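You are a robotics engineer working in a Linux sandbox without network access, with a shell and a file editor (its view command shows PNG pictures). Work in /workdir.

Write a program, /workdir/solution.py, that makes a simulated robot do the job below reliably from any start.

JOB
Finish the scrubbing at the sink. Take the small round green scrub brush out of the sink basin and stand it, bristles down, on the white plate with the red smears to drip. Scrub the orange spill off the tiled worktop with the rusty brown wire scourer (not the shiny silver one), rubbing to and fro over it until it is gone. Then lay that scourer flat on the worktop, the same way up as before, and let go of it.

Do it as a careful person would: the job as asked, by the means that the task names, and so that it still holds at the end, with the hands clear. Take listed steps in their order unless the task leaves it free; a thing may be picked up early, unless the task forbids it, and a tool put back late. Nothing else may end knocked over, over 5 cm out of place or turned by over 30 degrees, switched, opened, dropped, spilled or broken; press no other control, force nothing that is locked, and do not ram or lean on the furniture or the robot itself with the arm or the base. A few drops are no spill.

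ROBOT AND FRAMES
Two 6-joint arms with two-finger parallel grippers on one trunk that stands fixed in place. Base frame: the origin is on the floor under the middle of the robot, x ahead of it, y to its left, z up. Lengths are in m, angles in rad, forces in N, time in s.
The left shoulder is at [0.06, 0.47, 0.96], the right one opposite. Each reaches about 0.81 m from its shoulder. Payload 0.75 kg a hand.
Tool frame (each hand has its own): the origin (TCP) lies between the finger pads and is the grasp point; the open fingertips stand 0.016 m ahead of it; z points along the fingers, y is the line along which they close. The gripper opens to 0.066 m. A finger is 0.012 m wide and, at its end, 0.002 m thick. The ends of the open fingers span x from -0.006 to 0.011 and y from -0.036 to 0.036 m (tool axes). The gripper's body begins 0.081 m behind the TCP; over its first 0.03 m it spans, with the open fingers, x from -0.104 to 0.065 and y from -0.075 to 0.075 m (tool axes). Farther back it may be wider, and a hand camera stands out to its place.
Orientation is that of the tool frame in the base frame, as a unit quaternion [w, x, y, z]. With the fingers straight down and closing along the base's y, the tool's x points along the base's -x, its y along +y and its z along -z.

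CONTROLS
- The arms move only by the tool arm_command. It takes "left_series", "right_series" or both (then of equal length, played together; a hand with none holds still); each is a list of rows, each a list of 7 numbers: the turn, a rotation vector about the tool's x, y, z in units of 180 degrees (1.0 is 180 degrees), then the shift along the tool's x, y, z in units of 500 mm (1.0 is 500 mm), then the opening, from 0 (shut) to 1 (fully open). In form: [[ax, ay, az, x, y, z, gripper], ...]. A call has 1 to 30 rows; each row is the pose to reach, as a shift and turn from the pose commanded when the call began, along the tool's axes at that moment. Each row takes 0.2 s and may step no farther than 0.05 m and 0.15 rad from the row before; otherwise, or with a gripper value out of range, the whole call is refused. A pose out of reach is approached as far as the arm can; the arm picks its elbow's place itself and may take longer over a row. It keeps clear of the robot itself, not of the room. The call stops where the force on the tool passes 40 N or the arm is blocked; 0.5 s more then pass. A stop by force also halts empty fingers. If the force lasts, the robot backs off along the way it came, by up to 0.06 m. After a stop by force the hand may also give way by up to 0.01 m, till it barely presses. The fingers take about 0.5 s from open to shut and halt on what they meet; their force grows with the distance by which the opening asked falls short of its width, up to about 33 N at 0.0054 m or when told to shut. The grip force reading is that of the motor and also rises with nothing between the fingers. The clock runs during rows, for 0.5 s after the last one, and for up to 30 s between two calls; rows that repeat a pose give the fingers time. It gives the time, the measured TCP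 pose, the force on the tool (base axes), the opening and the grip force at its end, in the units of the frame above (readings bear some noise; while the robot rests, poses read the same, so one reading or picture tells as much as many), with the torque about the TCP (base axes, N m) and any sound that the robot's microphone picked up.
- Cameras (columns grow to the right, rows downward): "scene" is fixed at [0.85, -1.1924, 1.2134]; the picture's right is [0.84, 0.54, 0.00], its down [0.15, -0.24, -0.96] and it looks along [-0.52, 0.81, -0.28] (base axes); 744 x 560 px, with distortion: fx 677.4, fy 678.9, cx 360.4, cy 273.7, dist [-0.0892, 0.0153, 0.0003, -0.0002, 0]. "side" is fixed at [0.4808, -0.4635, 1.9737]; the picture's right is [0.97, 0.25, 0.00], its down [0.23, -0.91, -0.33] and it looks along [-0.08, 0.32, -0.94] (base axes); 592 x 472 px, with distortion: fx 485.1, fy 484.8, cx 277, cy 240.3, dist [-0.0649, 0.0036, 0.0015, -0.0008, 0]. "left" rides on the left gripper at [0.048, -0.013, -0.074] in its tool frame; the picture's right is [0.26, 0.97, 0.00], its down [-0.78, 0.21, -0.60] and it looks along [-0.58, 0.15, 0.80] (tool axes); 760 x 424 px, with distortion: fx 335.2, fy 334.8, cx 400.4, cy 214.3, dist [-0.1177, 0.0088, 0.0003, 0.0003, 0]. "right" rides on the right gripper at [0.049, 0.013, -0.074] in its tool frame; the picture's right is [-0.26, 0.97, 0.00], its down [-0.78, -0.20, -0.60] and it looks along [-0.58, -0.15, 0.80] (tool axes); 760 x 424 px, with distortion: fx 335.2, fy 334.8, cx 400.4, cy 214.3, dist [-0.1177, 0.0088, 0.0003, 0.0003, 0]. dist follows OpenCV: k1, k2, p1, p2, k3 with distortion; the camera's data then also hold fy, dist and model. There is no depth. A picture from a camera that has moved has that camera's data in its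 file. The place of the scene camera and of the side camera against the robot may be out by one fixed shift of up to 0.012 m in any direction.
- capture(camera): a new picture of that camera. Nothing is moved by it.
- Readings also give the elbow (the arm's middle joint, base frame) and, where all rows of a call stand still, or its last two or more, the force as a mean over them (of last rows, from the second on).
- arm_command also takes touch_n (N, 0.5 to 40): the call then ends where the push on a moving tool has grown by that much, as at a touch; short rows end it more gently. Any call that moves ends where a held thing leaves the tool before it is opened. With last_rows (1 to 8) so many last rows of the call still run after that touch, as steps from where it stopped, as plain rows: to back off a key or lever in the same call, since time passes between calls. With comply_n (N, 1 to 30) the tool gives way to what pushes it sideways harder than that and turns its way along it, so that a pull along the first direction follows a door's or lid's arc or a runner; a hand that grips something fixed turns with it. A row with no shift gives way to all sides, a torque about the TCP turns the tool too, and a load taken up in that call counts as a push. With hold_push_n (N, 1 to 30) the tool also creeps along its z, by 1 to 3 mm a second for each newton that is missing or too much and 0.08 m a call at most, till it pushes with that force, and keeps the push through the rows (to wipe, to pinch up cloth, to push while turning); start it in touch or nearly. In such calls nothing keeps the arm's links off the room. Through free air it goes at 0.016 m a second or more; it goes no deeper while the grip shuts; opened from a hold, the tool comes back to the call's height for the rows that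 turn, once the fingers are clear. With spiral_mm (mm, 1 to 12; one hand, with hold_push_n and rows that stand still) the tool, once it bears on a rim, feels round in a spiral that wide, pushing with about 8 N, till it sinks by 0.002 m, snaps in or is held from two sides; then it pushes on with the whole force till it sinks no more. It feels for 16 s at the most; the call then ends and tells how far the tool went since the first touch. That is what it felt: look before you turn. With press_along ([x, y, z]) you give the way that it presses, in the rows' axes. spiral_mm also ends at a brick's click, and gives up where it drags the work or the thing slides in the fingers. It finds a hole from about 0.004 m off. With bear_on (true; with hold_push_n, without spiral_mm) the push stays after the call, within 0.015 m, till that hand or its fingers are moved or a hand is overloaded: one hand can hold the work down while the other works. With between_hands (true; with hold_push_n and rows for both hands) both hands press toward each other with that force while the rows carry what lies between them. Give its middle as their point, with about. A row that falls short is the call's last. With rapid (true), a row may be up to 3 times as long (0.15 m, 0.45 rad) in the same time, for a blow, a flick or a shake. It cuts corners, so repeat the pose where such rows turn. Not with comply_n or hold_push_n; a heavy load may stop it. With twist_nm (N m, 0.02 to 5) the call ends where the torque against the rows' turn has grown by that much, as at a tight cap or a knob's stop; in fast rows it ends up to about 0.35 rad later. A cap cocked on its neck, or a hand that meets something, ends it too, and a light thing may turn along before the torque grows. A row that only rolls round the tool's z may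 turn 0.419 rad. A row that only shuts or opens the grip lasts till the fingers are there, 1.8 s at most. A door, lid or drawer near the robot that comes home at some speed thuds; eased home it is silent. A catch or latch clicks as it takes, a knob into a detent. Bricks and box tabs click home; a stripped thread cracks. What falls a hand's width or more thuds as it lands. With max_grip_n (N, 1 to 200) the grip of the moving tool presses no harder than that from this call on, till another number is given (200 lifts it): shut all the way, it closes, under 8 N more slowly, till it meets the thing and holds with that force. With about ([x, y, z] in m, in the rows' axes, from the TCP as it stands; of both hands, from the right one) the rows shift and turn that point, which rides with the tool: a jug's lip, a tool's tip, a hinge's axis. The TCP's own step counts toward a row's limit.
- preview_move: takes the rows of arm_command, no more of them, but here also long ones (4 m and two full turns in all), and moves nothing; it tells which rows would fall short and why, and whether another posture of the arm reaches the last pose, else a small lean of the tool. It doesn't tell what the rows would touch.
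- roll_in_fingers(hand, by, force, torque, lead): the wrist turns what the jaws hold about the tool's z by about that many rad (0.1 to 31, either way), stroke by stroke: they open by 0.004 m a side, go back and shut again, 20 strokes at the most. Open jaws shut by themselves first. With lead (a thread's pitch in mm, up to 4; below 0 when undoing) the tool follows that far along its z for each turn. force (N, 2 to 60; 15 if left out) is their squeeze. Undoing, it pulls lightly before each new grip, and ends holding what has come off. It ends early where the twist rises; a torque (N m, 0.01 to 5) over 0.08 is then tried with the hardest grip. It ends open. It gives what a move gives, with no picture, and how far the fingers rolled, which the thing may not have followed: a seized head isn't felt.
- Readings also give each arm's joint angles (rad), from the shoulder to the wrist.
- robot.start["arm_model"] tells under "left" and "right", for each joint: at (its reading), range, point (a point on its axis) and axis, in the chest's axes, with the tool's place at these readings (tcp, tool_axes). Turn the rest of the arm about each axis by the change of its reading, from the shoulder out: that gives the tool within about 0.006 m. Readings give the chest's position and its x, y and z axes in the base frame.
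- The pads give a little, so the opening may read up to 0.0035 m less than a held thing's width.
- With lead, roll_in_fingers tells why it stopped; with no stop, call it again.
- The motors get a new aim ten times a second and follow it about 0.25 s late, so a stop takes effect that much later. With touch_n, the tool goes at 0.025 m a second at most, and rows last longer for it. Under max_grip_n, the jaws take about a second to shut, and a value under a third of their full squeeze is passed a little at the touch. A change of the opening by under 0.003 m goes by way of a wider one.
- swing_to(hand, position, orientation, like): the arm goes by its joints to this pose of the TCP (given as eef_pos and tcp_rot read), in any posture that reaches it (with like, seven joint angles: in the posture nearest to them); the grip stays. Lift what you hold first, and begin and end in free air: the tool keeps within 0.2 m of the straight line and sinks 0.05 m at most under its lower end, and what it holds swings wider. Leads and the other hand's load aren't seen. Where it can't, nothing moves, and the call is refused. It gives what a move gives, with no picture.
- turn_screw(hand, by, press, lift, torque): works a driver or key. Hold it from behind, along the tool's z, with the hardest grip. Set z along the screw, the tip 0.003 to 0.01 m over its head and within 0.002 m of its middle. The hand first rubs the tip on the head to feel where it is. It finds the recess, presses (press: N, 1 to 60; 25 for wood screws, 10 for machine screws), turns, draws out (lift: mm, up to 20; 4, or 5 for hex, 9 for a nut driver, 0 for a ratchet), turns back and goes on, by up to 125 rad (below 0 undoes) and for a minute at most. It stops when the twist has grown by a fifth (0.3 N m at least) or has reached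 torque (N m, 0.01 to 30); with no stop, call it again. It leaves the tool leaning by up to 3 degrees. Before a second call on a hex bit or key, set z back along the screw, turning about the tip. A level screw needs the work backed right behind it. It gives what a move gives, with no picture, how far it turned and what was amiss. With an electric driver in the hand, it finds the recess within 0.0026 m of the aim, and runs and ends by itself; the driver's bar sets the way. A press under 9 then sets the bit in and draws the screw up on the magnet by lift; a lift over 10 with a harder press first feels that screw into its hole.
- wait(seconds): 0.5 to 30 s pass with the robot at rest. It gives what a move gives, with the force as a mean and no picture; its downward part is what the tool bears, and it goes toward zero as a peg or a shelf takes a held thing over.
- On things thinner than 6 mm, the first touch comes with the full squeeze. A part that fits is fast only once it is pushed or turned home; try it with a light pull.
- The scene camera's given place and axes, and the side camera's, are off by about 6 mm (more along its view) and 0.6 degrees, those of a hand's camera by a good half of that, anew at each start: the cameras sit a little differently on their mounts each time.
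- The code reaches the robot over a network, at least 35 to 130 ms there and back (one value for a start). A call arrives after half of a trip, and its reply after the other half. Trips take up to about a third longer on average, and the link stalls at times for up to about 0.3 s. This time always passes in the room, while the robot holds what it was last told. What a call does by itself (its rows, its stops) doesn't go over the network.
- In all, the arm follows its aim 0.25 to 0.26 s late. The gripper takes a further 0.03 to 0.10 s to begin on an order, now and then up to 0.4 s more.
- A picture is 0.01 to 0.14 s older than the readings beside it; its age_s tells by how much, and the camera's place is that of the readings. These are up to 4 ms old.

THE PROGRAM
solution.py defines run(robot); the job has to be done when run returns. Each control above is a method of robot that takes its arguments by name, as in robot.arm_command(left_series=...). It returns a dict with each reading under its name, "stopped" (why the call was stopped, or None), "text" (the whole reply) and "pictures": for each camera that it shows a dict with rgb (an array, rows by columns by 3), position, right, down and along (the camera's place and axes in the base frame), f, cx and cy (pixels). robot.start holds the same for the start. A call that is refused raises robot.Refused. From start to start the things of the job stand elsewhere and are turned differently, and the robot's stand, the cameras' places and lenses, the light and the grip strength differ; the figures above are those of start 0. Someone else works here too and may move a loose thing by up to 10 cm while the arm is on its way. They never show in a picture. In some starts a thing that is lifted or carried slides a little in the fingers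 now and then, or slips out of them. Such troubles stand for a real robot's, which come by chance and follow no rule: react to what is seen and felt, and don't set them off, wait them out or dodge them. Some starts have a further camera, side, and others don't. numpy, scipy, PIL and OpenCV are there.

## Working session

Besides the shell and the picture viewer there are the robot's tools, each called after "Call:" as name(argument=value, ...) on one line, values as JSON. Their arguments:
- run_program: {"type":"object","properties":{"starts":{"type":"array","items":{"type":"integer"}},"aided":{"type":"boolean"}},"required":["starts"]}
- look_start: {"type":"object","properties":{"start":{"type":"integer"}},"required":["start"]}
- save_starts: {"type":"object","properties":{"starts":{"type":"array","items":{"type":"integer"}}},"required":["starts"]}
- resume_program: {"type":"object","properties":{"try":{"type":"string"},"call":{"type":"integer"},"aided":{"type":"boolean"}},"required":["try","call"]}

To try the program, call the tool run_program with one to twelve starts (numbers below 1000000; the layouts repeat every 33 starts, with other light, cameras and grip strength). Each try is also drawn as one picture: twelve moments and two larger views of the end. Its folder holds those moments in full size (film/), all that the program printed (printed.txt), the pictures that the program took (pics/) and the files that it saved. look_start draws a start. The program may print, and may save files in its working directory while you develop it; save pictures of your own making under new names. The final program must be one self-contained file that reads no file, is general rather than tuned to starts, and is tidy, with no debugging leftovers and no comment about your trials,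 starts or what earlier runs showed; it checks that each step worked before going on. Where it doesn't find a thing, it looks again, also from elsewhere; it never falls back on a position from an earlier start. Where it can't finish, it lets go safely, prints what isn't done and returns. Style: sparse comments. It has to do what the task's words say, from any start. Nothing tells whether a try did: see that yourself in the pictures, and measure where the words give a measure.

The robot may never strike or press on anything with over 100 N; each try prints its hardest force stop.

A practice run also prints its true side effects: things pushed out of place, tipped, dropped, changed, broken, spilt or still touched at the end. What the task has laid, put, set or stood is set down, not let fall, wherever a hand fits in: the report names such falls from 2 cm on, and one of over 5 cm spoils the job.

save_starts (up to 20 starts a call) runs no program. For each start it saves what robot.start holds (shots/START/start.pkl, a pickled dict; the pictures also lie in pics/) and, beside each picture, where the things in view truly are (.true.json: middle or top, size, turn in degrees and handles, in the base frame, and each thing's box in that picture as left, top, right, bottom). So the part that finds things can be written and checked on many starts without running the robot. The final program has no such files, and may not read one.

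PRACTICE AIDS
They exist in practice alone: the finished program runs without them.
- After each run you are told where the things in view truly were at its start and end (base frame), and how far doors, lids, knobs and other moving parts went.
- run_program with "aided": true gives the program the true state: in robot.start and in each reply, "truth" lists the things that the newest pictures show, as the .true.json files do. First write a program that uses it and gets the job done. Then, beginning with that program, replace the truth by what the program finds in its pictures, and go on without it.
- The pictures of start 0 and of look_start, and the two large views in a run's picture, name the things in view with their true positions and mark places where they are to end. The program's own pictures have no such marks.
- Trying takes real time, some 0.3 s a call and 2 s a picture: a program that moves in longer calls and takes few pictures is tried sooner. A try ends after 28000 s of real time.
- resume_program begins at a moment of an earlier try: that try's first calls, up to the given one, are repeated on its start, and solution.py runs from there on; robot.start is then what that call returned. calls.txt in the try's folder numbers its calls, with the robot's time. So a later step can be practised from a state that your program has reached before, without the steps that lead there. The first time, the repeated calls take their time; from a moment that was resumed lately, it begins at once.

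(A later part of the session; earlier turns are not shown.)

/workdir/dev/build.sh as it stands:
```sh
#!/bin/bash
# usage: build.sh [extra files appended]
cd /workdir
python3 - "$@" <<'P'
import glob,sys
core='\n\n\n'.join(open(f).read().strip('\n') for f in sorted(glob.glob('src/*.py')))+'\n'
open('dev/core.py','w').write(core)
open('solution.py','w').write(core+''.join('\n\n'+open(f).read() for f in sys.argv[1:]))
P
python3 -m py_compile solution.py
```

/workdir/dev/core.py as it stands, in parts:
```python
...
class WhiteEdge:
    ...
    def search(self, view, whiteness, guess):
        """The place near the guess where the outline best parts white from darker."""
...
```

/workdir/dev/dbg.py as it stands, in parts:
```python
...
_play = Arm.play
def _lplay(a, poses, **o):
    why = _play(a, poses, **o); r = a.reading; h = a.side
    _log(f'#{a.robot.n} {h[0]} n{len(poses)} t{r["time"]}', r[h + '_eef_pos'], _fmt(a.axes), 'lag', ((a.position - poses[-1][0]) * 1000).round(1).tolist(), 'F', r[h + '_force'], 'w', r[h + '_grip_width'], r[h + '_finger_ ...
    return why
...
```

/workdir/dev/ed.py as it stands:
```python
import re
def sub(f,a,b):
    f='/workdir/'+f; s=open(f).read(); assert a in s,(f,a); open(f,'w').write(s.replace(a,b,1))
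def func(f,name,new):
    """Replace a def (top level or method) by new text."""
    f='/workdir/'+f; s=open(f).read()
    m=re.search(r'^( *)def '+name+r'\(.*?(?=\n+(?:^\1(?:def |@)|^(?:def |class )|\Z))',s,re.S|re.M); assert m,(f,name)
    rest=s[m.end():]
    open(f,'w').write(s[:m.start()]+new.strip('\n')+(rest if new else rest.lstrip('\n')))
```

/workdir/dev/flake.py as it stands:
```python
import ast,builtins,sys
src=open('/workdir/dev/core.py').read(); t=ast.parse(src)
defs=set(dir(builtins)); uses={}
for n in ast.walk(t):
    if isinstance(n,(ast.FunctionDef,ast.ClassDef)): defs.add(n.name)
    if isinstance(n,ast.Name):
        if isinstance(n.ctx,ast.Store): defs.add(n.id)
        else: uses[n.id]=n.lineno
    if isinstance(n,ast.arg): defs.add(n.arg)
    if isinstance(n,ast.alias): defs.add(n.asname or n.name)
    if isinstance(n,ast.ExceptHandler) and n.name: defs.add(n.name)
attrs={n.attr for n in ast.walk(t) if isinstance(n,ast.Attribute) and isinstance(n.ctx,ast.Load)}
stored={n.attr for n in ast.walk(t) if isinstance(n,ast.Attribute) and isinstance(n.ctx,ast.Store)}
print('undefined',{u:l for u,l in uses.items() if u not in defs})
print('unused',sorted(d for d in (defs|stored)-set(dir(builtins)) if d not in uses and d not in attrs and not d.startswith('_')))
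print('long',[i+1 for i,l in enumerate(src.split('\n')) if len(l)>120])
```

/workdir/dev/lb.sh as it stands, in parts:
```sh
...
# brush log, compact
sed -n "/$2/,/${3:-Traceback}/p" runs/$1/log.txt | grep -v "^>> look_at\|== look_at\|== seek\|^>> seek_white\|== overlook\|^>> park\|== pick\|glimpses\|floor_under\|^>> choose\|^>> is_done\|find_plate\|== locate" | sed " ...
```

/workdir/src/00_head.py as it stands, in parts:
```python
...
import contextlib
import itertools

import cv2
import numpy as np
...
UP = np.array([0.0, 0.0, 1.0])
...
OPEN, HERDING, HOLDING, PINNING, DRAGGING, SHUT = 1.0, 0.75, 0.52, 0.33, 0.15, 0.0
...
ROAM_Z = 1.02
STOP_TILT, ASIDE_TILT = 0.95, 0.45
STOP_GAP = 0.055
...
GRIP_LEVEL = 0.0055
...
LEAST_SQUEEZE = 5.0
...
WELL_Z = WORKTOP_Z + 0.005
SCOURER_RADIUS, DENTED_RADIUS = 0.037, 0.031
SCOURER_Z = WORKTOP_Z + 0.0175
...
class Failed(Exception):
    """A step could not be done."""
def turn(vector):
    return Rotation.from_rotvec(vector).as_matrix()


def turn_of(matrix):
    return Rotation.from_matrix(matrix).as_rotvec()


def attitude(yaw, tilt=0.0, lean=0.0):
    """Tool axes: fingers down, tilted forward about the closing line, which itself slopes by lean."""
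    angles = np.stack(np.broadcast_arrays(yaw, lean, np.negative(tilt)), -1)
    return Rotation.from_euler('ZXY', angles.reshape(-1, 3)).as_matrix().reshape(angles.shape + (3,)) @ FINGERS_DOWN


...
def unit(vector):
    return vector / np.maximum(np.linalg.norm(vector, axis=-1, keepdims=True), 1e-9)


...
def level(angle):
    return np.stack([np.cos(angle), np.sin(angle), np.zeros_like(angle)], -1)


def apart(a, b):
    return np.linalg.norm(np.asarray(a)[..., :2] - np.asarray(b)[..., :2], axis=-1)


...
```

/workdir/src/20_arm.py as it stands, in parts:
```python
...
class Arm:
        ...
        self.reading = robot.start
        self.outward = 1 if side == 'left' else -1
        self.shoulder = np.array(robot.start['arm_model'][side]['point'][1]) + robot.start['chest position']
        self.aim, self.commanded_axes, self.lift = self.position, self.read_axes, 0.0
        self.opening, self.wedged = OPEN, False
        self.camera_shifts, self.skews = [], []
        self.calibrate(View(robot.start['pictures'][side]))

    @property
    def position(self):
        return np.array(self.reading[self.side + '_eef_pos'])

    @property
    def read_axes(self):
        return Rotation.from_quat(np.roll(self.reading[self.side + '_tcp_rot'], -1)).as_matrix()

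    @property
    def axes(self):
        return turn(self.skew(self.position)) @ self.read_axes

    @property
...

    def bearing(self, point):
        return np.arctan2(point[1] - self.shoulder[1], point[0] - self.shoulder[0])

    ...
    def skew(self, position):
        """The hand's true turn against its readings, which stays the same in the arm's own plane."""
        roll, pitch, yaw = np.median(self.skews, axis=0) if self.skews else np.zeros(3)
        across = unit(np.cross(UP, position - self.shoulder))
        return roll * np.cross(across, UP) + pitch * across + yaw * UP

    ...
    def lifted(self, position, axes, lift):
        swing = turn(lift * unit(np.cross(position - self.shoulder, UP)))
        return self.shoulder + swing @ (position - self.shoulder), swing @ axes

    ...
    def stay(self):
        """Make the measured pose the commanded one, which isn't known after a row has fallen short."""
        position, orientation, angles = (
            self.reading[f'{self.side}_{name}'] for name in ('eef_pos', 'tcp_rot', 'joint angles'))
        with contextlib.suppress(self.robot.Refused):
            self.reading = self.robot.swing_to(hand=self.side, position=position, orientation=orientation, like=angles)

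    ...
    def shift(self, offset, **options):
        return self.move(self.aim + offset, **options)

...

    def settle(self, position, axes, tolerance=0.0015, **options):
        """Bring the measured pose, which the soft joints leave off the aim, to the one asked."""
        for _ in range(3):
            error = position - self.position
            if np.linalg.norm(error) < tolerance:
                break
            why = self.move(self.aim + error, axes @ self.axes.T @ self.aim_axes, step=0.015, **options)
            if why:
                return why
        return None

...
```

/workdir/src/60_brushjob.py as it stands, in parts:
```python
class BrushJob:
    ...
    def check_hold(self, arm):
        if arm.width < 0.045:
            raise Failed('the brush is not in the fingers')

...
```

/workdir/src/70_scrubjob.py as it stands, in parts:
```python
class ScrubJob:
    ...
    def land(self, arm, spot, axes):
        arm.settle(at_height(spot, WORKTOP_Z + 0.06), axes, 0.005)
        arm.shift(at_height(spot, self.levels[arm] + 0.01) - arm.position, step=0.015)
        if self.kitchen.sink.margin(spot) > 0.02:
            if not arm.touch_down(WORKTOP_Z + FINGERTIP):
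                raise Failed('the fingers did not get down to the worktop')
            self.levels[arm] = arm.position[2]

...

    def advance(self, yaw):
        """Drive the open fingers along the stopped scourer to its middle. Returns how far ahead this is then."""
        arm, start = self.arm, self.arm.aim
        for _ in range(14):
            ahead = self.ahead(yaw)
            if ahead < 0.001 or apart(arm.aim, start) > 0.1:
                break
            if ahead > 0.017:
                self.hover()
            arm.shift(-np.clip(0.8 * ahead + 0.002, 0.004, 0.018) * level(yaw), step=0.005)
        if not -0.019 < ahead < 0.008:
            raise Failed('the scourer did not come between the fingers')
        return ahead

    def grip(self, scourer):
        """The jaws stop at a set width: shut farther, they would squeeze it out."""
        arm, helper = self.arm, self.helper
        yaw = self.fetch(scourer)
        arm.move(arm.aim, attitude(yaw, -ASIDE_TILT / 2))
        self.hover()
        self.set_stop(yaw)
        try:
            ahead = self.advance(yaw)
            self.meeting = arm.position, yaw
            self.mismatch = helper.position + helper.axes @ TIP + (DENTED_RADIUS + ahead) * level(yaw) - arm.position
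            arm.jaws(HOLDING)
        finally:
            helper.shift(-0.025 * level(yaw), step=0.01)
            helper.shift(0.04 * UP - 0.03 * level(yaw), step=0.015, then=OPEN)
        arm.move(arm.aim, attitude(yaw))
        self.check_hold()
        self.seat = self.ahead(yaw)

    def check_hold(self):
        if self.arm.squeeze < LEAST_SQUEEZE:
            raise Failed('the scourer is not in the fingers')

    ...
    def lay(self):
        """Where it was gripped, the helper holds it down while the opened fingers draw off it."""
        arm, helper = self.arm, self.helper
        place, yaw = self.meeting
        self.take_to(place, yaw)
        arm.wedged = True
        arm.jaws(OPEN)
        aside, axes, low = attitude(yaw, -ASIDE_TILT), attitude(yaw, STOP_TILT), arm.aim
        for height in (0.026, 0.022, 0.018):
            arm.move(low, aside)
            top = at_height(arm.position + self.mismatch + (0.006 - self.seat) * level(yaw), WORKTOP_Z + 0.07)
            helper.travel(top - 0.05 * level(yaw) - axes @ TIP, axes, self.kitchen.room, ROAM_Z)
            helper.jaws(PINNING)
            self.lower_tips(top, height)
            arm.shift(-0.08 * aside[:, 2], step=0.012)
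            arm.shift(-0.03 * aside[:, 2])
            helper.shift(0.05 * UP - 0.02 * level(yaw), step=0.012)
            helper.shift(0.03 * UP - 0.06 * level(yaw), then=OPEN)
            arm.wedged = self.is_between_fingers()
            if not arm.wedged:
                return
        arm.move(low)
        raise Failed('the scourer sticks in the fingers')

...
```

Call:
resume_program(try="052_start129", call=109, aided=true)

```text
start 129: the program ran to its end; ended at 171 s after 27 calls; force stops 0; side effects: old scourer is still touched; picture: runs/054_start129/film.png
truly, at the start (base frame, m): palm scrub brush middle [0.577, -0.385, 0.723], turned -24.0 degrees; side plate middle [0.55, -0.08, 0.913], turned -90.0 degrees; worn rusty scourer middle [0.312, 0.146, 0.92], turned 134.0 degrees; tiled worktop top [0.62, 0.57, 0.903], turned -90.0 degrees; top drawer middle [0.552, 0.12, 0.767], slid to 0.0 (shut 0.0, open 0.64); cereal bowl middle [0.6, 0.3, 0.937], turned -90.0 degrees; dish brush middle [0.685, 0.075, 0.923], turned -86.0 degrees
truly, at the end (base frame, m): palm scrub brush middle [0.588, -0.084, 0.936], turned -121.0 degrees; side plate middle [0.58, -0.081, 0.913], turned -88.0 degrees; worn rusty scourer middle [0.328, 0.026, 0.92]; tiled worktop top [0.62, 0.57, 0.903], turned -90.0 degrees; top drawer middle [0.552, 0.12, 0.767], slid to 0.0 (shut 0.0, open 0.64); dish brush middle [0.685, 0.075, 0.923], turned -86.0 degrees; cereal bowl middle [0.6, 0.3, 0.937], turned -90.0 degrees; second drawer middle [0.552, 0.12, 0.614], slid to 0.0 (shut 0.0, open 0.64)
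truly, parts that move: top drawer slides from 0 (shut) to 640 (open) mm: 0 at the start, 0 to 0 on the way, 0 at the end; second drawer slides from 0 (shut) to 640 (open) mm: 0 at the start, 0 to 0 on the way, 0 at the end
A 32.0 lead 0 z 926/926; A 20.7 lead -0 z 934/926; A 19.5 lead 2 z 926/909; A 12.3 lead 7 z 926/909; A 0.5 lead 7 z 926/908; A -4.5 lead 6 z 922/908; end tcp 227 z922 true [-2 -1  2] A -5 w 66 | closed tcp 226 z923 true [-3  0  3] A -6 w 36 | seat tcp 223 z930 true [-4  4 10] A -9 w 36 | 10.7
real 81 s; failures: []
```

Call:
resume_program(try="052_start120", call=101, aided=true)

```text
start 120: the program ran to its end; ended at 167 s after 34 calls; force stops 0; side effects: old scourer is still touched; picture: runs/055_start120/film.png
truly, at the start (base frame, m): palm scrub brush middle [0.621, -0.42, 0.723], turned -122.0 degrees; side plate middle [0.55, -0.08, 0.913], turned -90.0 degrees; worn rusty scourer middle [0.29, 0.026, 0.92], turned 86.0 degrees; tiled worktop top [0.62, 0.57, 0.903], turned -90.0 degrees; top drawer middle [0.552, 0.12, 0.767], slid to 0.0 (shut 0.0, open 0.64); dish brush middle [0.685, 0.075, 0.923], turned -86.0 degrees; cereal bowl middle [0.6, 0.3, 0.937], turned -90.0 degrees
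truly, at the end (base frame, m): palm scrub brush middle [0.579, -0.081, 0.936], turned -139.0 degrees; side plate middle [0.578, -0.076, 0.913], turned -89.0 degrees; worn rusty scourer middle [0.322, 0.028, 0.921]; tiled worktop top [0.62, 0.57, 0.903], turned -90.0 degrees; top drawer middle [0.552, 0.12, 0.767], slid to 0.0 (shut 0.0, open 0.64); dish brush middle [0.685, 0.075, 0.923], turned -86.0 degrees; cereal bowl middle [0.6, 0.3, 0.937], turned -90.0 degrees
truly, parts that move: top drawer slides from 0 (shut) to 640 (open) mm: 0 at the start, 0 to 0 on the way, 0 at the end; cream cleanser flip lid turns from 0 (shut) to 150 (open) degrees: -0 at the start, -0 to -0 on the way, -0 at the end; tap spout turns from 0 (shut) to 55 (open) degrees: 0 at the start, 0 to 0 on the way, 0 at the end; temperature knob turns from 0 (shut) to 80 (open) degrees: -0 at the start, -0 to -0 on the way, -0 at the end; tap lever turns from 0 (shut) to 28 (open) degrees: 0 at the start, 0 to 0 on the way, 0 at the end; left sink cupboard door turns from 0 (shut) to 88 (open) degrees: 0 at the start, 0 to 0 on the way, 0 at the end; second drawer slides from 0 (shut) to 640 (open) mm: 0 at the start, 0 to 0 on the way, 0 at the end; spray bottle trigger turns from 0 (shut) to 20 (open) degrees: -0 at the start, -0 to -0 on the way, -0 at the end
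A 29.4 lead 0 z 928/928; A 24.2 lead 0 z 925/918; A 20.9 lead 4 z 928/918; A 8.0 lead 5 z 929/909; A 1.1 lead 5 z 922/906; A -1.4 lead 6 z 923/909; A -4.5 lead 6 z 927/910; end tcp 196 z927 true [0 5 5] A -4 w 66 | closed tcp 196 z928 true [1 4 6] A -5 w 36 | seat tcp 191 z932 true [ 2  4 11] A -8 w 35 | 10.4
real 99 s; failures: []
```

```bash
cd /workdir; mkdir -p old/src7; cp src/*.py old/src7/; cat > dev/p.py <<'E'
from ed import *
func('src/20_arm.py','play','''
    def play(self, poses, then=None):
        """One row for each pose, then maybe a new opening. Returns why it ended early, or None."""
        lifts = self.lifts(poses)
        poses = [(position, turn(-self.skew(position)) @ axes) for position, axes in poses]
        origin, frame = self.lifted(self.aim, self.commanded_axes, self.lift)
        orders = [self.lifted(*pose, lift) for pose, lift in zip(poses, lifts)]
        rows = [np.r_[turn_of(frame.T @ axes) / np.pi, (position - origin) @ frame / 0.5, self.opening].tolist()
                for position, axes in orders]
        if then is not None:
            self.opening = rows[-1][-1] = then
        try:
            self.reading = self.robot.arm_command(**{self.side + '_series': rows})
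        except self.robot.Refused as refusal:
            raise Failed(f'a move of the {self.side} arm was refused: {refusal}') from refusal
        why = self.reading['stopped'] or ('out of reach' if 'out of reach' in self.reading['text'] else None)
        if why is None:
            self.aim, self.commanded_axes = poses[-1]
        elif "row's line" in why:
            way = unit(orders[-1][0] - origin)
            self.aim, self.commanded_axes = origin + way * (way @ (self.position - origin)), orders[-1][1]
        else:
            if not self.reading['stopped']:
                self.stay()
            self.aim, self.commanded_axes = self.position, self.read_axes
        self.lift = 0.0 if why else lifts[-1]
        return why
''')
func('src/20_arm.py','through','''
    def through(self, waypoints, step=0.03, then=None):
        """Returns why it ended early, or None. A soft thing may be told lost while it is still held."""
        poses, why = self.poses(waypoints, step), None
        for _ in range(20):
            why = self.play(poses[:30], then if len(poses) <= 30 else None)
            if why is None and len(poses) > 30:
                poses = poses[30:]
            elif why and 'left the tool' in why and (then is not None or not self.has_lost_hold):
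                poses = self.poses(poses[int(re.search(r'\\d+', why)[0]) - 1:] or poses[-1:], step)
            else:
                break
        return why
''')
sub('src/20_arm.py','''    def bearing(self, point):''','''    @property
    def has_lost_hold(self):
        return self.width < 0.045 if self.opening == SHUT else self.opening == HOLDING and self.squeeze < LEAST_SQUEEZE

    def bearing(self, point):''')
sub('src/20_arm.py','tolerance=0.0015, **options):','tolerance=0.0015):')
sub('src/20_arm.py','step=0.015, **options)','step=0.015)')
sub('src/00_head.py','import itertools\n','import itertools\nimport re\n')
sub('src/00_head.py','STOP_TILT, ASIDE_TILT = 0.95, 0.45','STOP_TILT, GRIP_TILT, ASIDE_TILT = 0.95, -0.3, -0.45\nROCKING = (-0.12, 0.08, -0.12, 0.0)')
sub('src/00_head.py','0.037, 0.031','0.037, 0.033')
sub('src/70_scrubjob.py','attitude(yaw, -ASIDE_TILT / 2)','attitude(yaw, GRIP_TILT)')
sub('src/70_scrubjob.py','attitude(yaw, -ASIDE_TILT)','attitude(yaw, ASIDE_TILT)')
func('src/70_scrubjob.py','hover','''
    def rise(self):
        """The step that takes the worker's fingertips toward the height at which they grip."""
        return 0.8 * (self.levels[self.arm] + GRIP_LEVEL - self.arm.position[2])

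    def hover(self):
        for _ in range(6):
            if abs(self.rise()) < 0.0014:
                return
            self.arm.shift(self.rise() * UP)
''')
func('src/70_scrubjob.py','advance','''
    def advance(self, yaw):
        """Rock the open fingers along the stopped scourer to its middle. Returns how far ahead this is then."""
        arm, start = self.arm, self.arm.aim
        for _ in range(14):
            ahead = self.ahead(yaw)
            if ahead < -0.001 or apart(arm.aim, start) > 0.1:
                break
            if ahead > 0.017:
                self.hover()
            step = np.clip(0.8 * ahead + 0.002, 0.003, 0.018)
            goal = arm.aim - step * level(yaw) + np.clip(self.rise(), -0.0025, 0.0025) * UP
            arm.through([(goal, attitude(yaw, GRIP_TILT + rock)) for rock in ROCKING], 0.005)
        if not -0.019 < ahead < 0.008:
            raise Failed('the scourer did not come between the fingers')
        return ahead
''')
sub('src/70_scrubjob.py','if self.arm.squeeze < LEAST_SQUEEZE:','if self.arm.has_lost_hold:')
sub('src/60_brushjob.py','if arm.width < 0.045:','if arm.has_lost_hold:')
sub('dev/dbg.py','''def _lplay(a, poses, **o):
    why = _play(a, poses, **o);''','''def _lplay(a, poses, then=None):
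    o = {} if then is None else {'then': then}
    why = _play(a, poses, then);''')
E
cd dev; python3 p.py; cd ..; dev/build.sh dev/dbg.py; python3 dev/flake.py; grep -n "check_hold" src/60*.py; grep -rh "row's line" runs/*/log.txt runs/*/printed.txt | cut -c1-400 | head -3
```

```text
undefined {}
unused []
long []
100:                self.check_hold(arm)
104:    def check_hold(self, arm):
112:        self.check_hold(arm)
114:        self.check_hold(arm)
touch t 48.0 p [0.3948, 0.2902, 0.9522] rv [0.3 1.  0.1] F [-0.1, 0.9, -2.2] w 0.0 0.1 stopped in row 6 (left hand): the force on the tool changed by as much as was asked; the commanded pose now lies on the row's line, as far along as the tool got
   >> ["stopped in row 6 (left hand): the force on the tool changed by as much as was asked; the commanded pose now lies on the row's line, as far along as the tool got"]
touch t 57.7 p [0.3953, 0.3917, 0.9208] rv [0.  0.2 0.2] F [-6.2, 1.9, -4.1] w 0.0656 0.0 stopped in row 21 (left hand): the force on the tool changed by as much as was asked; the commanded pose now lies on the row's line, as far along as the tool got
```

```bash
cd /workdir; cat > dev/p.py <<'E'
from ed import *
sub('src/20_arm.py','''            elif why and 'left the tool' in why and (then is not None or not self.has_lost_hold):''','''            elif why and 'left the tool' in why and self.opening != SHUT and (then or not self.has_lost_hold):''')
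sub('dev/dbg.py',"(why or '')[:70]","(why or '')[:200]")
E
cd dev; python3 p.py; cd ..; dev/build.sh dev/dbg.py; python3 dev/flake.py; grep -rh "force on the tool [^c]" runs/*/printed.txt runs/*/log.txt | sed 's/.*stopped in/stopped in/' | awk '{print length($0), $0}' | sort -rn | head -2 | cut -c1-300
```

```text
undefined {}
unused []
long []
159 stopped in row 7 (left hand): the force on the tool passed its limit at 40 N (the readings are from after the stop); the commanded pose is now the measured one
159 stopped in row 4 (left hand): the force on the tool passed its limit at 40 N (the readings are from after the stop); the commanded pose is now the measured one
```

```bash
cd /workdir; cat > dev/p.py <<'E'
from ed import *
sub('src/20_arm.py','''            self.aim, self.commanded_axes = poses[-1]
        elif "row's line" in why:
            way = unit(orders[-1][0] - origin)
            self.aim, self.commanded_axes = origin + way * (way @ (self.position - origin)), orders[-1][1]
        else:
            if not self.reading['stopped']:
                self.stay()
            self.aim, self.commanded_axes = self.position, self.read_axes
        self.lift = 0.0 if why else lifts[-1]
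        return why
''','''            (self.aim, self.commanded_axes), self.lift = poses[-1], lifts[-1]
            return None
        if not self.reading['stopped']:
            self.stay()
        self.aim, self.commanded_axes, self.lift = self.position, self.read_axes, 0.0
        return why
''')
E
cd dev; python3 p.py; cd ..; dev/build.sh dev/dbg.py; python3 dev/flake.py; python3 -c "print([(s,s%33) for s in range(135,150)])"
```

```text
undefined {}
unused []
long []
[(135, 3), (136, 4), (137, 5), (138, 6), (139, 7), (140, 8), (141, 9), (142, 10), (143, 11), (144, 12), (145, 13), (146, 14), (147, 15), (148, 16), (149, 17)]
```

Call:
run_program(starts=[120,129,132,135,137,138,139,146], aided=true)

```text
start 120: the program ran to its end; ended at 304 s after 189 calls; force stops 0; side effects: none; picture: runs/056_start120/film.png
truly, at the start (base frame, m): palm scrub brush middle [0.621, -0.42, 0.723], turned -122.0 degrees; side plate middle [0.55, -0.08, 0.913], turned -90.0 degrees; worn rusty scourer middle [0.29, 0.026, 0.92], turned 86.0 degrees; tiled worktop top [0.62, 0.57, 0.903], turned -90.0 degrees; top drawer middle [0.552, 0.12, 0.767], slid to 0.0 (shut 0.0, open 0.64); dish brush middle [0.685, 0.075, 0.923], turned -86.0 degrees; cereal bowl middle [0.6, 0.3, 0.937], turned -90.0 degrees
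truly, at the end (base frame, m): palm scrub brush middle [0.588, -0.077, 0.936], turned -148.0 degrees; side plate middle [0.581, -0.072, 0.913], turned -92.0 degrees; worn rusty scourer middle [0.326, -0.023, 0.921]; tiled worktop top [0.62, 0.57, 0.903], turned -90.0 degrees; rubber sink stopper middle [0.37, 0.55, 0.917], turned -90.0 degrees; sponge middle [0.4, 0.75, 0.919], turned -90.0 degrees; cereal bowl middle [0.6, 0.3, 0.937], turned -90.0 degrees
truly, parts that move: top drawer slides from 0 (shut) to 640 (open) mm: 0 at the start, 0 to 0 on the way, 0 at the end; cream cleanser flip lid turns from 0 (shut) to 150 (open) degrees: -0 at the start, -0 to -0 on the way, -0 at the end; tap spout turns from 0 (shut) to 55 (open) degrees: 0 at the start, 0 to 0 on the way, 0 at the end; temperature knob turns from 0 (shut) to 80 (open) degrees: -0 at the start, -0 to -0 on the way, -0 at the end; tap lever turns from 0 (shut) to 28 (open) degrees: 0 at the start, 0 to 0 on the way, 0 at the end; soap pump slides from 0 (shut) to 13 (open) mm: -0 at the start, -0 to -0 on the way, -0 at the end; left sink cupboard door turns from 0 (shut) to 88 (open) degrees: 0 at the start, 0 to 0 on the way, 0 at the end; spray bottle trigger turns from 0 (shut) to 20 (open) degrees: -0 at the start, -0 to -0 on the way, -0 at the end
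real 714 s; failures: []

start 129: the program ran to its end; ended at 532 s after 360 calls; force stops 1, the hardest at 40 N; side effects: none; picture: runs/056_start129/film.png
truly, at the start (base frame, m): palm scrub brush middle [0.577, -0.385, 0.723], turned -24.0 degrees; side plate middle [0.55, -0.08, 0.913], turned -90.0 degrees; worn rusty scourer middle [0.312, 0.146, 0.92], turned 134.0 degrees; tiled worktop top [0.62, 0.57, 0.903], turned -90.0 degrees; top drawer middle [0.552, 0.12, 0.767], slid to 0.0 (shut 0.0, open 0.64); cereal bowl middle [0.6, 0.3, 0.937], turned -90.0 degrees; dish brush middle [0.685, 0.075, 0.923], turned -86.0 degrees
truly, at the end (base frame, m): palm scrub brush middle [0.591, -0.065, 0.936], turned -120.0 degrees; side plate middle [0.585, -0.067, 0.913], turned -93.0 degrees; worn rusty scourer middle [0.383, -0.05, 0.92]; tiled worktop top [0.62, 0.57, 0.903], turned -90.0 degrees; rubber sink stopper middle [0.37, 0.55, 0.917], turned -90.0 degrees; sponge middle [0.4, 0.75, 0.919], turned -90.0 degrees; cereal bowl middle [0.6, 0.3, 0.937], turned -90.0 degrees
truly, parts that move: top drawer slides from 0 (shut) to 640 (open) mm: 0 at the start, 0 to 0 on the way, 0 at the end; cream cleanser flip lid turns from 0 (shut) to 150 (open) degrees: -0 at the start, -0 to -0 on the way, -0 at the end; tap spout turns from 0 (shut) to 55 (open) degrees: 0 at the start, 0 to 0 on the way, 0 at the end; temperature knob turns from 0 (shut) to 80 (open) degrees: -0 at the start, -0 to -0 on the way, -0 at the end; tap lever turns from 0 (shut) to 28 (open) degrees: 0 at the start, 0 to 0 on the way, 0 at the end; left sink cupboard door turns from 0 (shut) to 88 (open) degrees: 0 at the start, 0 to 0 on the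 way, 0 at the end; second drawer slides from 0 (shut) to 640 (open) mm: 0 at the start, 0 to 0 on the way, 0 at the end; spray bottle trigger turns from 0 (shut) to 20 (open) degrees: -0 at the start, -0 to -0 on the way, -0 at the end
Trying again: the scourer is not in the fingers.
Trying again: the scourer did not come between the fingers.
real 1299 s; failures: ['the scourer did not come between the fingers', 'the scourer is not in the fingers']

start 132: the program ran to its end; ended at 311 s after 194 calls; force stops 1, the hardest at 40 N; side effects: none; picture: runs/056_start132/film.png
truly, at the start (base frame, m): palm scrub brush middle [0.68, -0.418, 0.723], turned -172.0 degrees; side plate middle [0.55, -0.08, 0.913], turned -90.0 degrees; worn rusty scourer middle [0.404, 0.105, 0.92], turned -20.0 degrees; tiled worktop top [0.62, 0.57, 0.903], turned -90.0 degrees; cereal bowl middle [0.6, 0.3, 0.937], turned -90.0 degrees; top drawer middle [0.552, 0.12, 0.767], slid to 0.0 (shut 0.0, open 0.64); dish brush middle [0.685, 0.075, 0.923], turned -86.0 degrees
truly, at the end (base frame, m): palm scrub brush middle [0.578, -0.072, 0.936], turned -148.0 degrees; side plate middle [0.578, -0.073, 0.913], turned -97.0 degrees; worn rusty scourer middle [0.357, -0.003, 0.921]; tiled worktop top [0.62, 0.57, 0.903], turned -90.0 degrees; rubber sink stopper middle [0.37, 0.55, 0.917], turned -90.0 degrees; sponge middle [0.4, 0.75, 0.919], turned -90.0 degrees; cereal bowl middle [0.6, 0.3, 0.937], turned -90.0 degrees
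truly, parts that move: top drawer slides from 0 (shut) to 640 (open) mm: 0 at the start, 0 to 0 on the way, 0 at the end; cream cleanser flip lid turns from 0 (shut) to 150 (open) degrees: -0 at the start, -0 to -0 on the way, -0 at the end; tap spout turns from 0 (shut) to 55 (open) degrees: 0 at the start, 0 to 0 on the way, 0 at the end; temperature knob turns from 0 (shut) to 80 (open) degrees: -0 at the start, -0 to -0 on the way, -0 at the end; tap lever turns from 0 (shut) to 28 (open) degrees: 0 at the start, 0 to 0 on the way, 0 at the end; dispenser neck turns from 0 (shut) to 60 (open) degrees: 0 at the start, 0 to 0 on the way, 0 at the end; soap pump slides from 0 (shut) to 13 (open) mm: -0 at the start, -0 to -0 on the way, -0 at the end; left sink cupboard door turns from 0 (shut) to 88 (open) degrees: 0 at the start, 0 to 0 on the way, 0 at the end
real 798 s; failures: []

start 135: the program ran to its end; ended at 299 s after 187 calls; force stops 0; side effects: none; picture: runs/056_start135/film.png
truly, at the start (base frame, m): palm scrub brush middle [0.558, -0.39, 0.723], turned -127.0 degrees; side plate middle [0.55, -0.08, 0.913], turned -90.0 degrees; worn rusty scourer middle [0.45, 0.159, 0.92], turned -36.0 degrees; tiled worktop top [0.62, 0.57, 0.903], turned -90.0 degrees; cereal bowl middle [0.6, 0.3, 0.937], turned -90.0 degrees; top drawer middle [0.552, 0.12, 0.767], slid to 0.0 (shut 0.0, open 0.64); dish brush middle [0.685, 0.075, 0.923], turned -86.0 degrees
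truly, at the end (base frame, m): palm scrub brush middle [0.582, -0.073, 0.936], turned -165.0 degrees; side plate middle [0.58, -0.075, 0.913], turned -87.0 degrees; worn rusty scourer middle [0.362, -0.011, 0.92]; tiled worktop top [0.62, 0.57, 0.903], turned -90.0 degrees; rubber sink stopper middle [0.37, 0.55, 0.917], turned -90.0 degrees; sponge middle [0.4, 0.75, 0.919], turned -90.0 degrees; cereal bowl middle [0.6, 0.3, 0.937], turned -90.0 degrees
truly, parts that move: top drawer slides from 0 (shut) to 640 (open) mm: 0 at the start, 0 to 0 on the way, 0 at the end; cream cleanser flip lid turns from 0 (shut) to 150 (open) degrees: -0 at the start, -0 to -0 on the way, -0 at the end; tap spout turns from 0 (shut) to 55 (open) degrees: 0 at the start, 0 to 0 on the way, 0 at the end; temperature knob turns from 0 (shut) to 80 (open) degrees: -0 at the start, -0 to -0 on the way, -0 at the end; left sink cupboard door turns from 0 (shut) to 88 (open) degrees: 0 at the start, 0 to 0 on the way, 0 at the end; second drawer slides from 0 (shut) to 640 (open) mm: 0 at the start, 0 to 0 on the way, 0 at the end
real 720 s; failures: []

start 137: the program ran to its end; ended at 114 s after 82 calls; force stops 0; side effects: brush tipped; picture: runs/056_start137/film.png
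truly, at the start (base frame, m): palm scrub brush middle [0.57, -0.289, 0.723], turned 79.0 degrees; side plate middle [0.6, 0.17, 0.913], turned -90.0 degrees; worn rusty scourer middle [0.404, 0.294, 0.92], turned -165.0 degrees; tiled worktop top [0.67, 0.82, 0.903], turned -90.0 degrees; dish brush middle [0.735, 0.325, 0.923], turned -86.0 degrees; top drawer middle [0.602, 0.37, 0.767], slid to 0.0 (shut 0.0, open 0.64)
truly, at the end (base frame, m): palm scrub brush middle [0.411, 0.117, 0.93], turned 28.0 degrees; side plate middle [0.6, 0.17, 0.913], turned -90.0 degrees; worn rusty scourer middle [0.404, 0.294, 0.92], turned -165.0 degrees; tiled worktop top [0.67, 0.82, 0.903], turned -90.0 degrees; cereal bowl middle [0.65, 0.55, 0.937], turned -90.0 degrees; rubber sink stopper middle [0.42, 0.8, 0.917], turned -90.0 degrees; top drawer middle [0.602, 0.37, 0.767], slid to 0.0 (shut 0.0, open 0.64)
truly, parts that move: top drawer slides from 0 (shut) to 640 (open) mm: 0 at the start, 0 to 0 on the way, 0 at the end; cream cleanser flip lid turns from 0 (shut) to 150 (open) degrees: -0 at the start, -0 to -0 on the way, -0 at the end; tap spout turns from 0 (shut) to 55 (open) degrees: 0 at the start, 0 to 0 on the way, 0 at the end; temperature knob turns from 0 (shut) to 80 (open) degrees: -0 at the start, -0 to -0 on the way, -0 at the end; tap lever turns from 0 (shut) to 28 (open) degrees: 0 at the start, 0 to 0 on the way, 0 at the end; soap pump slides from 0 (shut) to 13 (open) mm: -0 at the start, -0 to -0 on the way, -0 at the end; dispenser neck turns from 0 (shut) to 60 (open) degrees: 0 at the start, 0 to 0 on the way, 0 at the end
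Trying again: the left hand lost what it held.
Not done: standing the brush on the plate, scrubbing the spill away (the brush was not found).
real 231 s; failures: ['the brush was not found', 'the left hand lost what it held']

start 138: the program ran to its end; ended at 58 s after 41 calls; force stops 0; side effects: brush tipped; brush was dropped, not set down; palm scrub brush was let fall 10 cm into its place; picture: runs/056_start138/film.png
truly, at the start (base frame, m): palm scrub brush middle [0.692, -0.435, 0.723], turned -114.0 degrees; side plate middle [0.55, -0.08, 0.913], turned -90.0 degrees; worn rusty scourer middle [0.397, 0.172, 0.92], turned -112.0 degrees; tiled worktop top [0.62, 0.57, 0.903], turned -90.0 degrees; top drawer middle [0.552, 0.12, 0.767], slid to 0.0 (shut 0.0, open 0.64); cereal bowl middle [0.6, 0.3, 0.937], turned -90.0 degrees; dish brush middle [0.685, 0.075, 0.923], turned -86.0 degrees
truly, at the end (base frame, m): palm scrub brush middle [0.691, -0.439, 0.724], turned -26.0 degrees; side plate middle [0.55, -0.08, 0.913], turned -90.0 degrees; worn rusty scourer middle [0.397, 0.172, 0.92], turned -112.0 degrees; rubber sink stopper middle [0.37, 0.55, 0.917], turned -90.0 degrees; sponge middle [0.4, 0.75, 0.919]; cereal bowl middle [0.6, 0.3, 0.937], turned -90.0 degrees
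truly, parts that move: top drawer slides from 0 (shut) to 640 (open) mm: 0 at the start, 0 to 0 on the way, 0 at the end; cream cleanser flip lid turns from 0 (shut) to 150 (open) degrees: -0 at the start, -0 to -0 on the way, -0 at the end; tap spout turns from 0 (shut) to 55 (open) degrees: 0 at the start, 0 to 0 on the way, 0 at the end; temperature knob turns from 0 (shut) to 80 (open) degrees: -0 at the start, -0 to -0 on the way, -0 at the end; tap lever turns from 0 (shut) to 28 (open) degrees: 0 at the start, 0 to 0 on the way, 0 at the end; dispenser neck turns from 0 (shut) to 60 (open) degrees: 0 at the start, 0 to 0 on the way, 0 at the end; soap pump slides from 0 (shut) to 13 (open) mm: -0 at the start, -0 to -0 on the way, -0 at the end
Trying again: the right hand lost what it held.
Not done: standing the brush on the plate, scrubbing the spill away (the brush is out of reach).
real 113 s; failures: ['the brush is out of reach', 'the right hand lost what it held']

start 139: the program ran to its end; ended at 292 s after 184 calls; force stops 0; side effects: none; picture: runs/056_start139/film.png
truly, at the start (base frame, m): palm scrub brush middle [0.605, -0.372, 0.723], turned -90.0 degrees; side plate middle [0.55, -0.08, 0.913], turned -90.0 degrees; worn rusty scourer middle [0.437, 0.12, 0.92], turned 115.0 degrees; tiled worktop top [0.62, 0.57, 0.903], turned -90.0 degrees; top drawer middle [0.552, 0.12, 0.767], slid to 0.0 (shut 0.0, open 0.64); cereal bowl middle [0.6, 0.3, 0.937], turned -90.0 degrees; dish brush middle [0.685, 0.075, 0.923], turned -86.0 degrees
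truly, at the end (base frame, m): palm scrub brush middle [0.579, -0.068, 0.936], turned -130.0 degrees; side plate middle [0.578, -0.074, 0.913], turned -84.0 degrees; worn rusty scourer middle [0.341, 0.0, 0.92]; tiled worktop top [0.62, 0.57, 0.903], turned -90.0 degrees; rubber sink stopper middle [0.37, 0.55, 0.917], turned -90.0 degrees; sponge middle [0.4, 0.75, 0.919], turned -90.0 degrees; cereal bowl middle [0.6, 0.3, 0.937], turned -90.0 degrees
truly, parts that move: top drawer slides from 0 (shut) to 640 (open) mm: 0 at the start, 0 to 0 on the way, 0 at the end; cream cleanser flip lid turns from 0 (shut) to 150 (open) degrees: -0 at the start, -0 to -0 on the way, -0 at the end; tap spout turns from 0 (shut) to 55 (open) degrees: 0 at the start, 0 to 0 on the way, 0 at the end; temperature knob turns from 0 (shut) to 80 (open) degrees: -0 at the start, -0 to -0 on the way, -0 at the end; tap lever turns from 0 (shut) to 28 (open) degrees: 0 at the start, 0 to 0 on the way, 0 at the end; left sink cupboard door turns from 0 (shut) to 88 (open) degrees: 0 at the start, 0 to 0 on the way, 0 at the end; spray bottle trigger turns from 0 (shut) to 20 (open) degrees: -0 at the start, -0 to -0 on the way, -0 at the end
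real 736 s; failures: []

start 146: the program ran to its end; ended at 338 s after 208 calls; force stops 0; side effects: none; picture: runs/056_start146/film.png
truly, at the start (base frame, m): palm scrub brush middle [0.694, -0.185, 0.723], turned -113.0 degrees; side plate middle [0.55, 0.12, 0.913], turned -90.0 degrees; worn rusty scourer middle [0.391, 0.235, 0.92], turned 12.0 degrees; dish brush middle [0.685, 0.275, 0.923], turned -86.0 degrees; top drawer middle [0.552, 0.32, 0.767], slid to 0.0 (shut 0.0, open 0.64); dish rack middle [0.68, -0.975, 0.966], turned 0.0 degrees
truly, at the end (base frame, m): palm scrub brush middle [0.573, 0.118, 0.936], turned -53.0 degrees; side plate middle [0.572, 0.119, 0.913], turned -94.0 degrees; worn rusty scourer middle [0.358, 0.19, 0.921]; cereal bowl middle [0.6, 0.5, 0.937], turned -90.0 degrees; rubber sink stopper middle [0.37, 0.75, 0.917], turned -90.0 degrees; top drawer middle [0.552, 0.32, 0.767], slid to 0.0 (shut 0.0, open 0.64)
truly, parts that move: top drawer slides from 0 (shut) to 640 (open) mm: 0 at the start, 0 to 0 on the way, 0 at the end; cream cleanser flip lid turns from 0 (shut) to 150 (open) degrees: -0 at the start, -0 to -0 on the way, -0 at the end; tap spout turns from 0 (shut) to 55 (open) degrees: 0 at the start, 0 to 0 on the way, 0 at the end; temperature knob turns from 0 (shut) to 80 (open) degrees: -0 at the start, -0 to -0 on the way, -0 at the end; tap lever turns from 0 (shut) to 28 (open) degrees: 0 at the start, 0 to 0 on the way, 0 at the end; soap pump slides from 0 (shut) to 13 (open) mm: -0 at the start, -0 to -0 on the way, -0 at the end; second drawer slides from 0 (shut) to 640 (open) mm: 0 at the start, 0 to 0 on the way, 0 at the end; spray bottle trigger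 turns from 0 (shut) to 20 (open) degrees: -0 at the start, -0 to -0 on the way, -0 at the end
Trying again: the right hand lost what it held.
real 789 s; failures: ['the right hand lost what it held']
```

```bash
cd /workdir; f(){ awk '/>> pick/{k++} k>='$2 runs/$1/log.txt | grep -v "locate\|== look_at\|floor_under\|glimpses" | sed "s/('worn rusty[^)]*)//; s/\b0\././g; s/, / /g; s/; the commanded pose is now the measured one//" | cut -c1-190 | head -$3; }; f 056_start138 1 70
```

```text
>> pick right Brush{middle=[.69 -.4394 .7247] yaw=1.172 axes=<y67 t-180 l-0> axis=[-.0011 .0004 1.0] upright=True floor=.696 misfit=.1263 share=1} [.5529 -.0779 .908]
   == plan_brush_grip (.6186 <y58 t25 l0> <y38 t25 l0>)
#16 r n17 t26.9 [.6611 -.4771 .7953] <y58 t25 l1> lag [-4.0 1.9 -1.4] F [-25.3 2.8 4.2] w .066 .1  
#17 pic right ('palm scrub' [.704 -.417 .723] -114.0 0) 
   == find_brush Brush{middle=[.6927 -.4373 .7224] yaw=1.194 axes=<y68 t180 l0> axis=[.0064 .0041 1.0] upright=True floor=.696 misfit=.1628 share=1}
#18 r n3 t28.2 [.6844 -.4551 .7744] <y58 t25 l-0> lag [-1.3 1.5 -.5] F [-31.3 3.7 4.6] w .066 .0  
#19 r n1 t28.9 [.6851 -.454 .7737] <y58 t25 l-0> lag [2.0 2.1 -.3] F [15.8 -2.4 -1.7] w .066 .1  
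#20 r n1 t29.7 [.6779 -.4534 .764] <y58 t25 l1> lag [-1.9 3.4 -9.8] F [34.9 -4.8 -9.4] w .066 .1  
#21 pic right ('palm scrub' [.741 -.362 .723] -115.0 0) 
   == find_brush Brush{middle=[.742 -.3646 .7231] yaw=1.224 axes=<y70 t180 l0> axis=[.0052 .0026 1.0] upright=True floor=.696 misfit=.1874 share=1}
   == plan_brush_grip (3.091 <y39 t40 l-5> <y39 t40 l-5>)
#22 r n19 t34.4 [.6849 -.3982 .7816] <y39 t40 l-4> lag [-4.3 2.5 1.3] F [-19.7 -.3 7.2] w .066 .1  
#23 pic right ('palm scrub' [.741 -.362 .723] -115.0 0) 
   == find_brush Brush{middle=[.7425 -.3651 .7211] yaw=1.216 axes=<y70 t-179 l1> axis=[.0077 -.0171 .9998] upright=True floor=.696 misfit=.2123 share=1}
#24 r n3 t35.8 [.7172 -.3846 .7642] <y39 t40 l-5> lag [-1.3 .7 .5] F [-24.2 -.2 8.0] w .066 .1  
#25 r n1 t36.5 [.717 -.3829 .7645] <y39 t40 l-5> lag [1.4 .7 -.0] F [11.2 -.5 -5.3] w .066 .2  
#26 r n1 t37.3 [.715 -.3807 .7628] <y39 t40 l-5> lag [2.1 2.8 -2.2] F [22.0 2.2 -8.7] w .066 .1  
#27 pic right ('palm scrub' [.741 -.362 .723] -115.0 0) 
   == find_brush Brush{middle=[.7416 -.3651 .7232] yaw=1.23 axes=<y70 t-179 l1> axis=[.0056 -.0217 .9997] upright=True floor=.696 misfit=.2274 share=1}
#28 r n1 t38.2 [.7177 -.3799 .7575] <y39 t40 l-5> lag [-3.9 -.9 2.7] F [-23.7 -.9 7.6] w .066 .1  
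#29 r n1 t39.0 [.7252 -.3766 .7514] <y38 t40 l-5> lag [-2.4 -1.4 1.4] F [-26.2 -1.8 7.2] w .066 .1  
#30 r n1 t39.8 [.7257 -.3737 .7532] <y39 t40 l-5> lag [-.4 1.1 2.0] F [-7.8 -.2 1.9] w .066 .1  
#31 pic right ('palm scrub' [.741 -.362 .723] -115.0 0) 
   == find_brush Brush{middle=[.7419 -.3653 .7233] yaw=1.252 axes=<y72 t-179 l1> axis=[.0131 -.0251 .9996] upright=True floor=.696 misfit=.2779 share=1}
#32 r n3 t41.1 [.7429 -.3635 .7227] <y39 t40 l-5> lag [-1.1 1.4 -.5] F [-29.7 -1.3 9.7] w .066 .0  
#33 r n1 t41.9 [.7465 -.363 .7283] <y39 t40 l-5> lag [1.8 2.1 2.6] F [-29.2 -1.1 8.0] w .066 .1  
#34 r n1 t42.6 [.7449 -.36 .7253] <y39 t41 l-5> lag [3.1 5.9 2.6] F [20.8 1.1 -3.9] w .066 .1  
#35 r n1 t44.1 [.7451 -.3604 .725] <y39 t41 l-5> lag [3.3 5.5 2.3] F [-3.1 .6 -.1] w .0554 31.0 {'then': .0} 
   == pick <y39 t40 l-5>
>> carry right [.5529 -.0779 .908] <y39 t40 l-5>
#36 r n30 t47.4 [.7112 -.369 .9169] <y39 t40 l-5> lag [125.6 -230.4 -68.1] F [-13.2 -.5 1.9] w .0 21.5  stopped in row 13 (right hand): the held thing left the tool
!! carry the right hand lost what it held
>> put right
#37 r n1 t48.6 [.7127 -.3692 .9167] <y39 t40 l-5> lag [1.5 -.2 -.2] F [-.9 -.1 4.5] w .066 .0 {'then': 1.0} 
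#38 r n6 t50.4 [.6767 -.394 .9649] <y39 t40 l-5> lag [3.1 .3 -5.3] F [25.2 1.8 .0] w .066 .1  
>> seek ([.7112 -.369 .724])
>> look_at right [.7112 -.369 .724] .36 .985
#39 r n10 t53.1 [.5837 -.3566 1.0022] <y9 t1 l-0> lag [.9 -1.5 -.9] F [-31.1 -7.3 -11.2] w .066 .1  
#40 pic right ('palm scrub' [.691 -.439 .724] -26.0 92) 
   == find_brush Brush{middle=[.6875 -.4407 .7235] yaw=2.685 axes=<y-26 t-0 l85> axis=[.4389 .8945 -.0852] upright=False floor=.696 misfit=.27 share=1}
   == seek Brush{middle=[.6875 -.4407 .7235] yaw=2.685 axes=<y-26 t-0 l85> axis=[.4389 .8945 -.0852] upright=False floor=.696 misfit=.27 share=1}
>> is_done Brush{middle=[.6875 -.4407 .7235] yaw=2.685 axes=<y-26 t-0 l85> axis=[.4389 .8945 -.0852] upright=False floor=.696 misfit=.27 share=1}
   == is_done False
>> choose Brush{middle=[.6875 -.4407 .7235] yaw=2.685 axes=<y-26 t-0 l85> axis=[.4389 .8945 -.0852] upright=False floor=.696 misfit=.27 share=1}
   == plan_brush_grip (inf None None)
   == plan_brush_grip (inf None None)
   == plan_brush_grip (inf None None)
   == plan_brush_grip (inf None None)
   == choose (None None)
>> draw_near Brush{middle=[.6875 -.4407 .7235] yaw=2.685 axes=<y-26 t-0 l85> axis=[.4389 .8945 -.0852] upright=False floor=.696 misfit=.27 share=1}
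!! draw_near the brush is out of reach
!! do the brush is out of reach
>> park left
>> park right
#41 r n11 t58.4 [.3123 -.4666 1.0815] <y0 t2 l0> lag [2.3 3.4 1.5] F [13.2 .3 6.6] w .066 .1  
```

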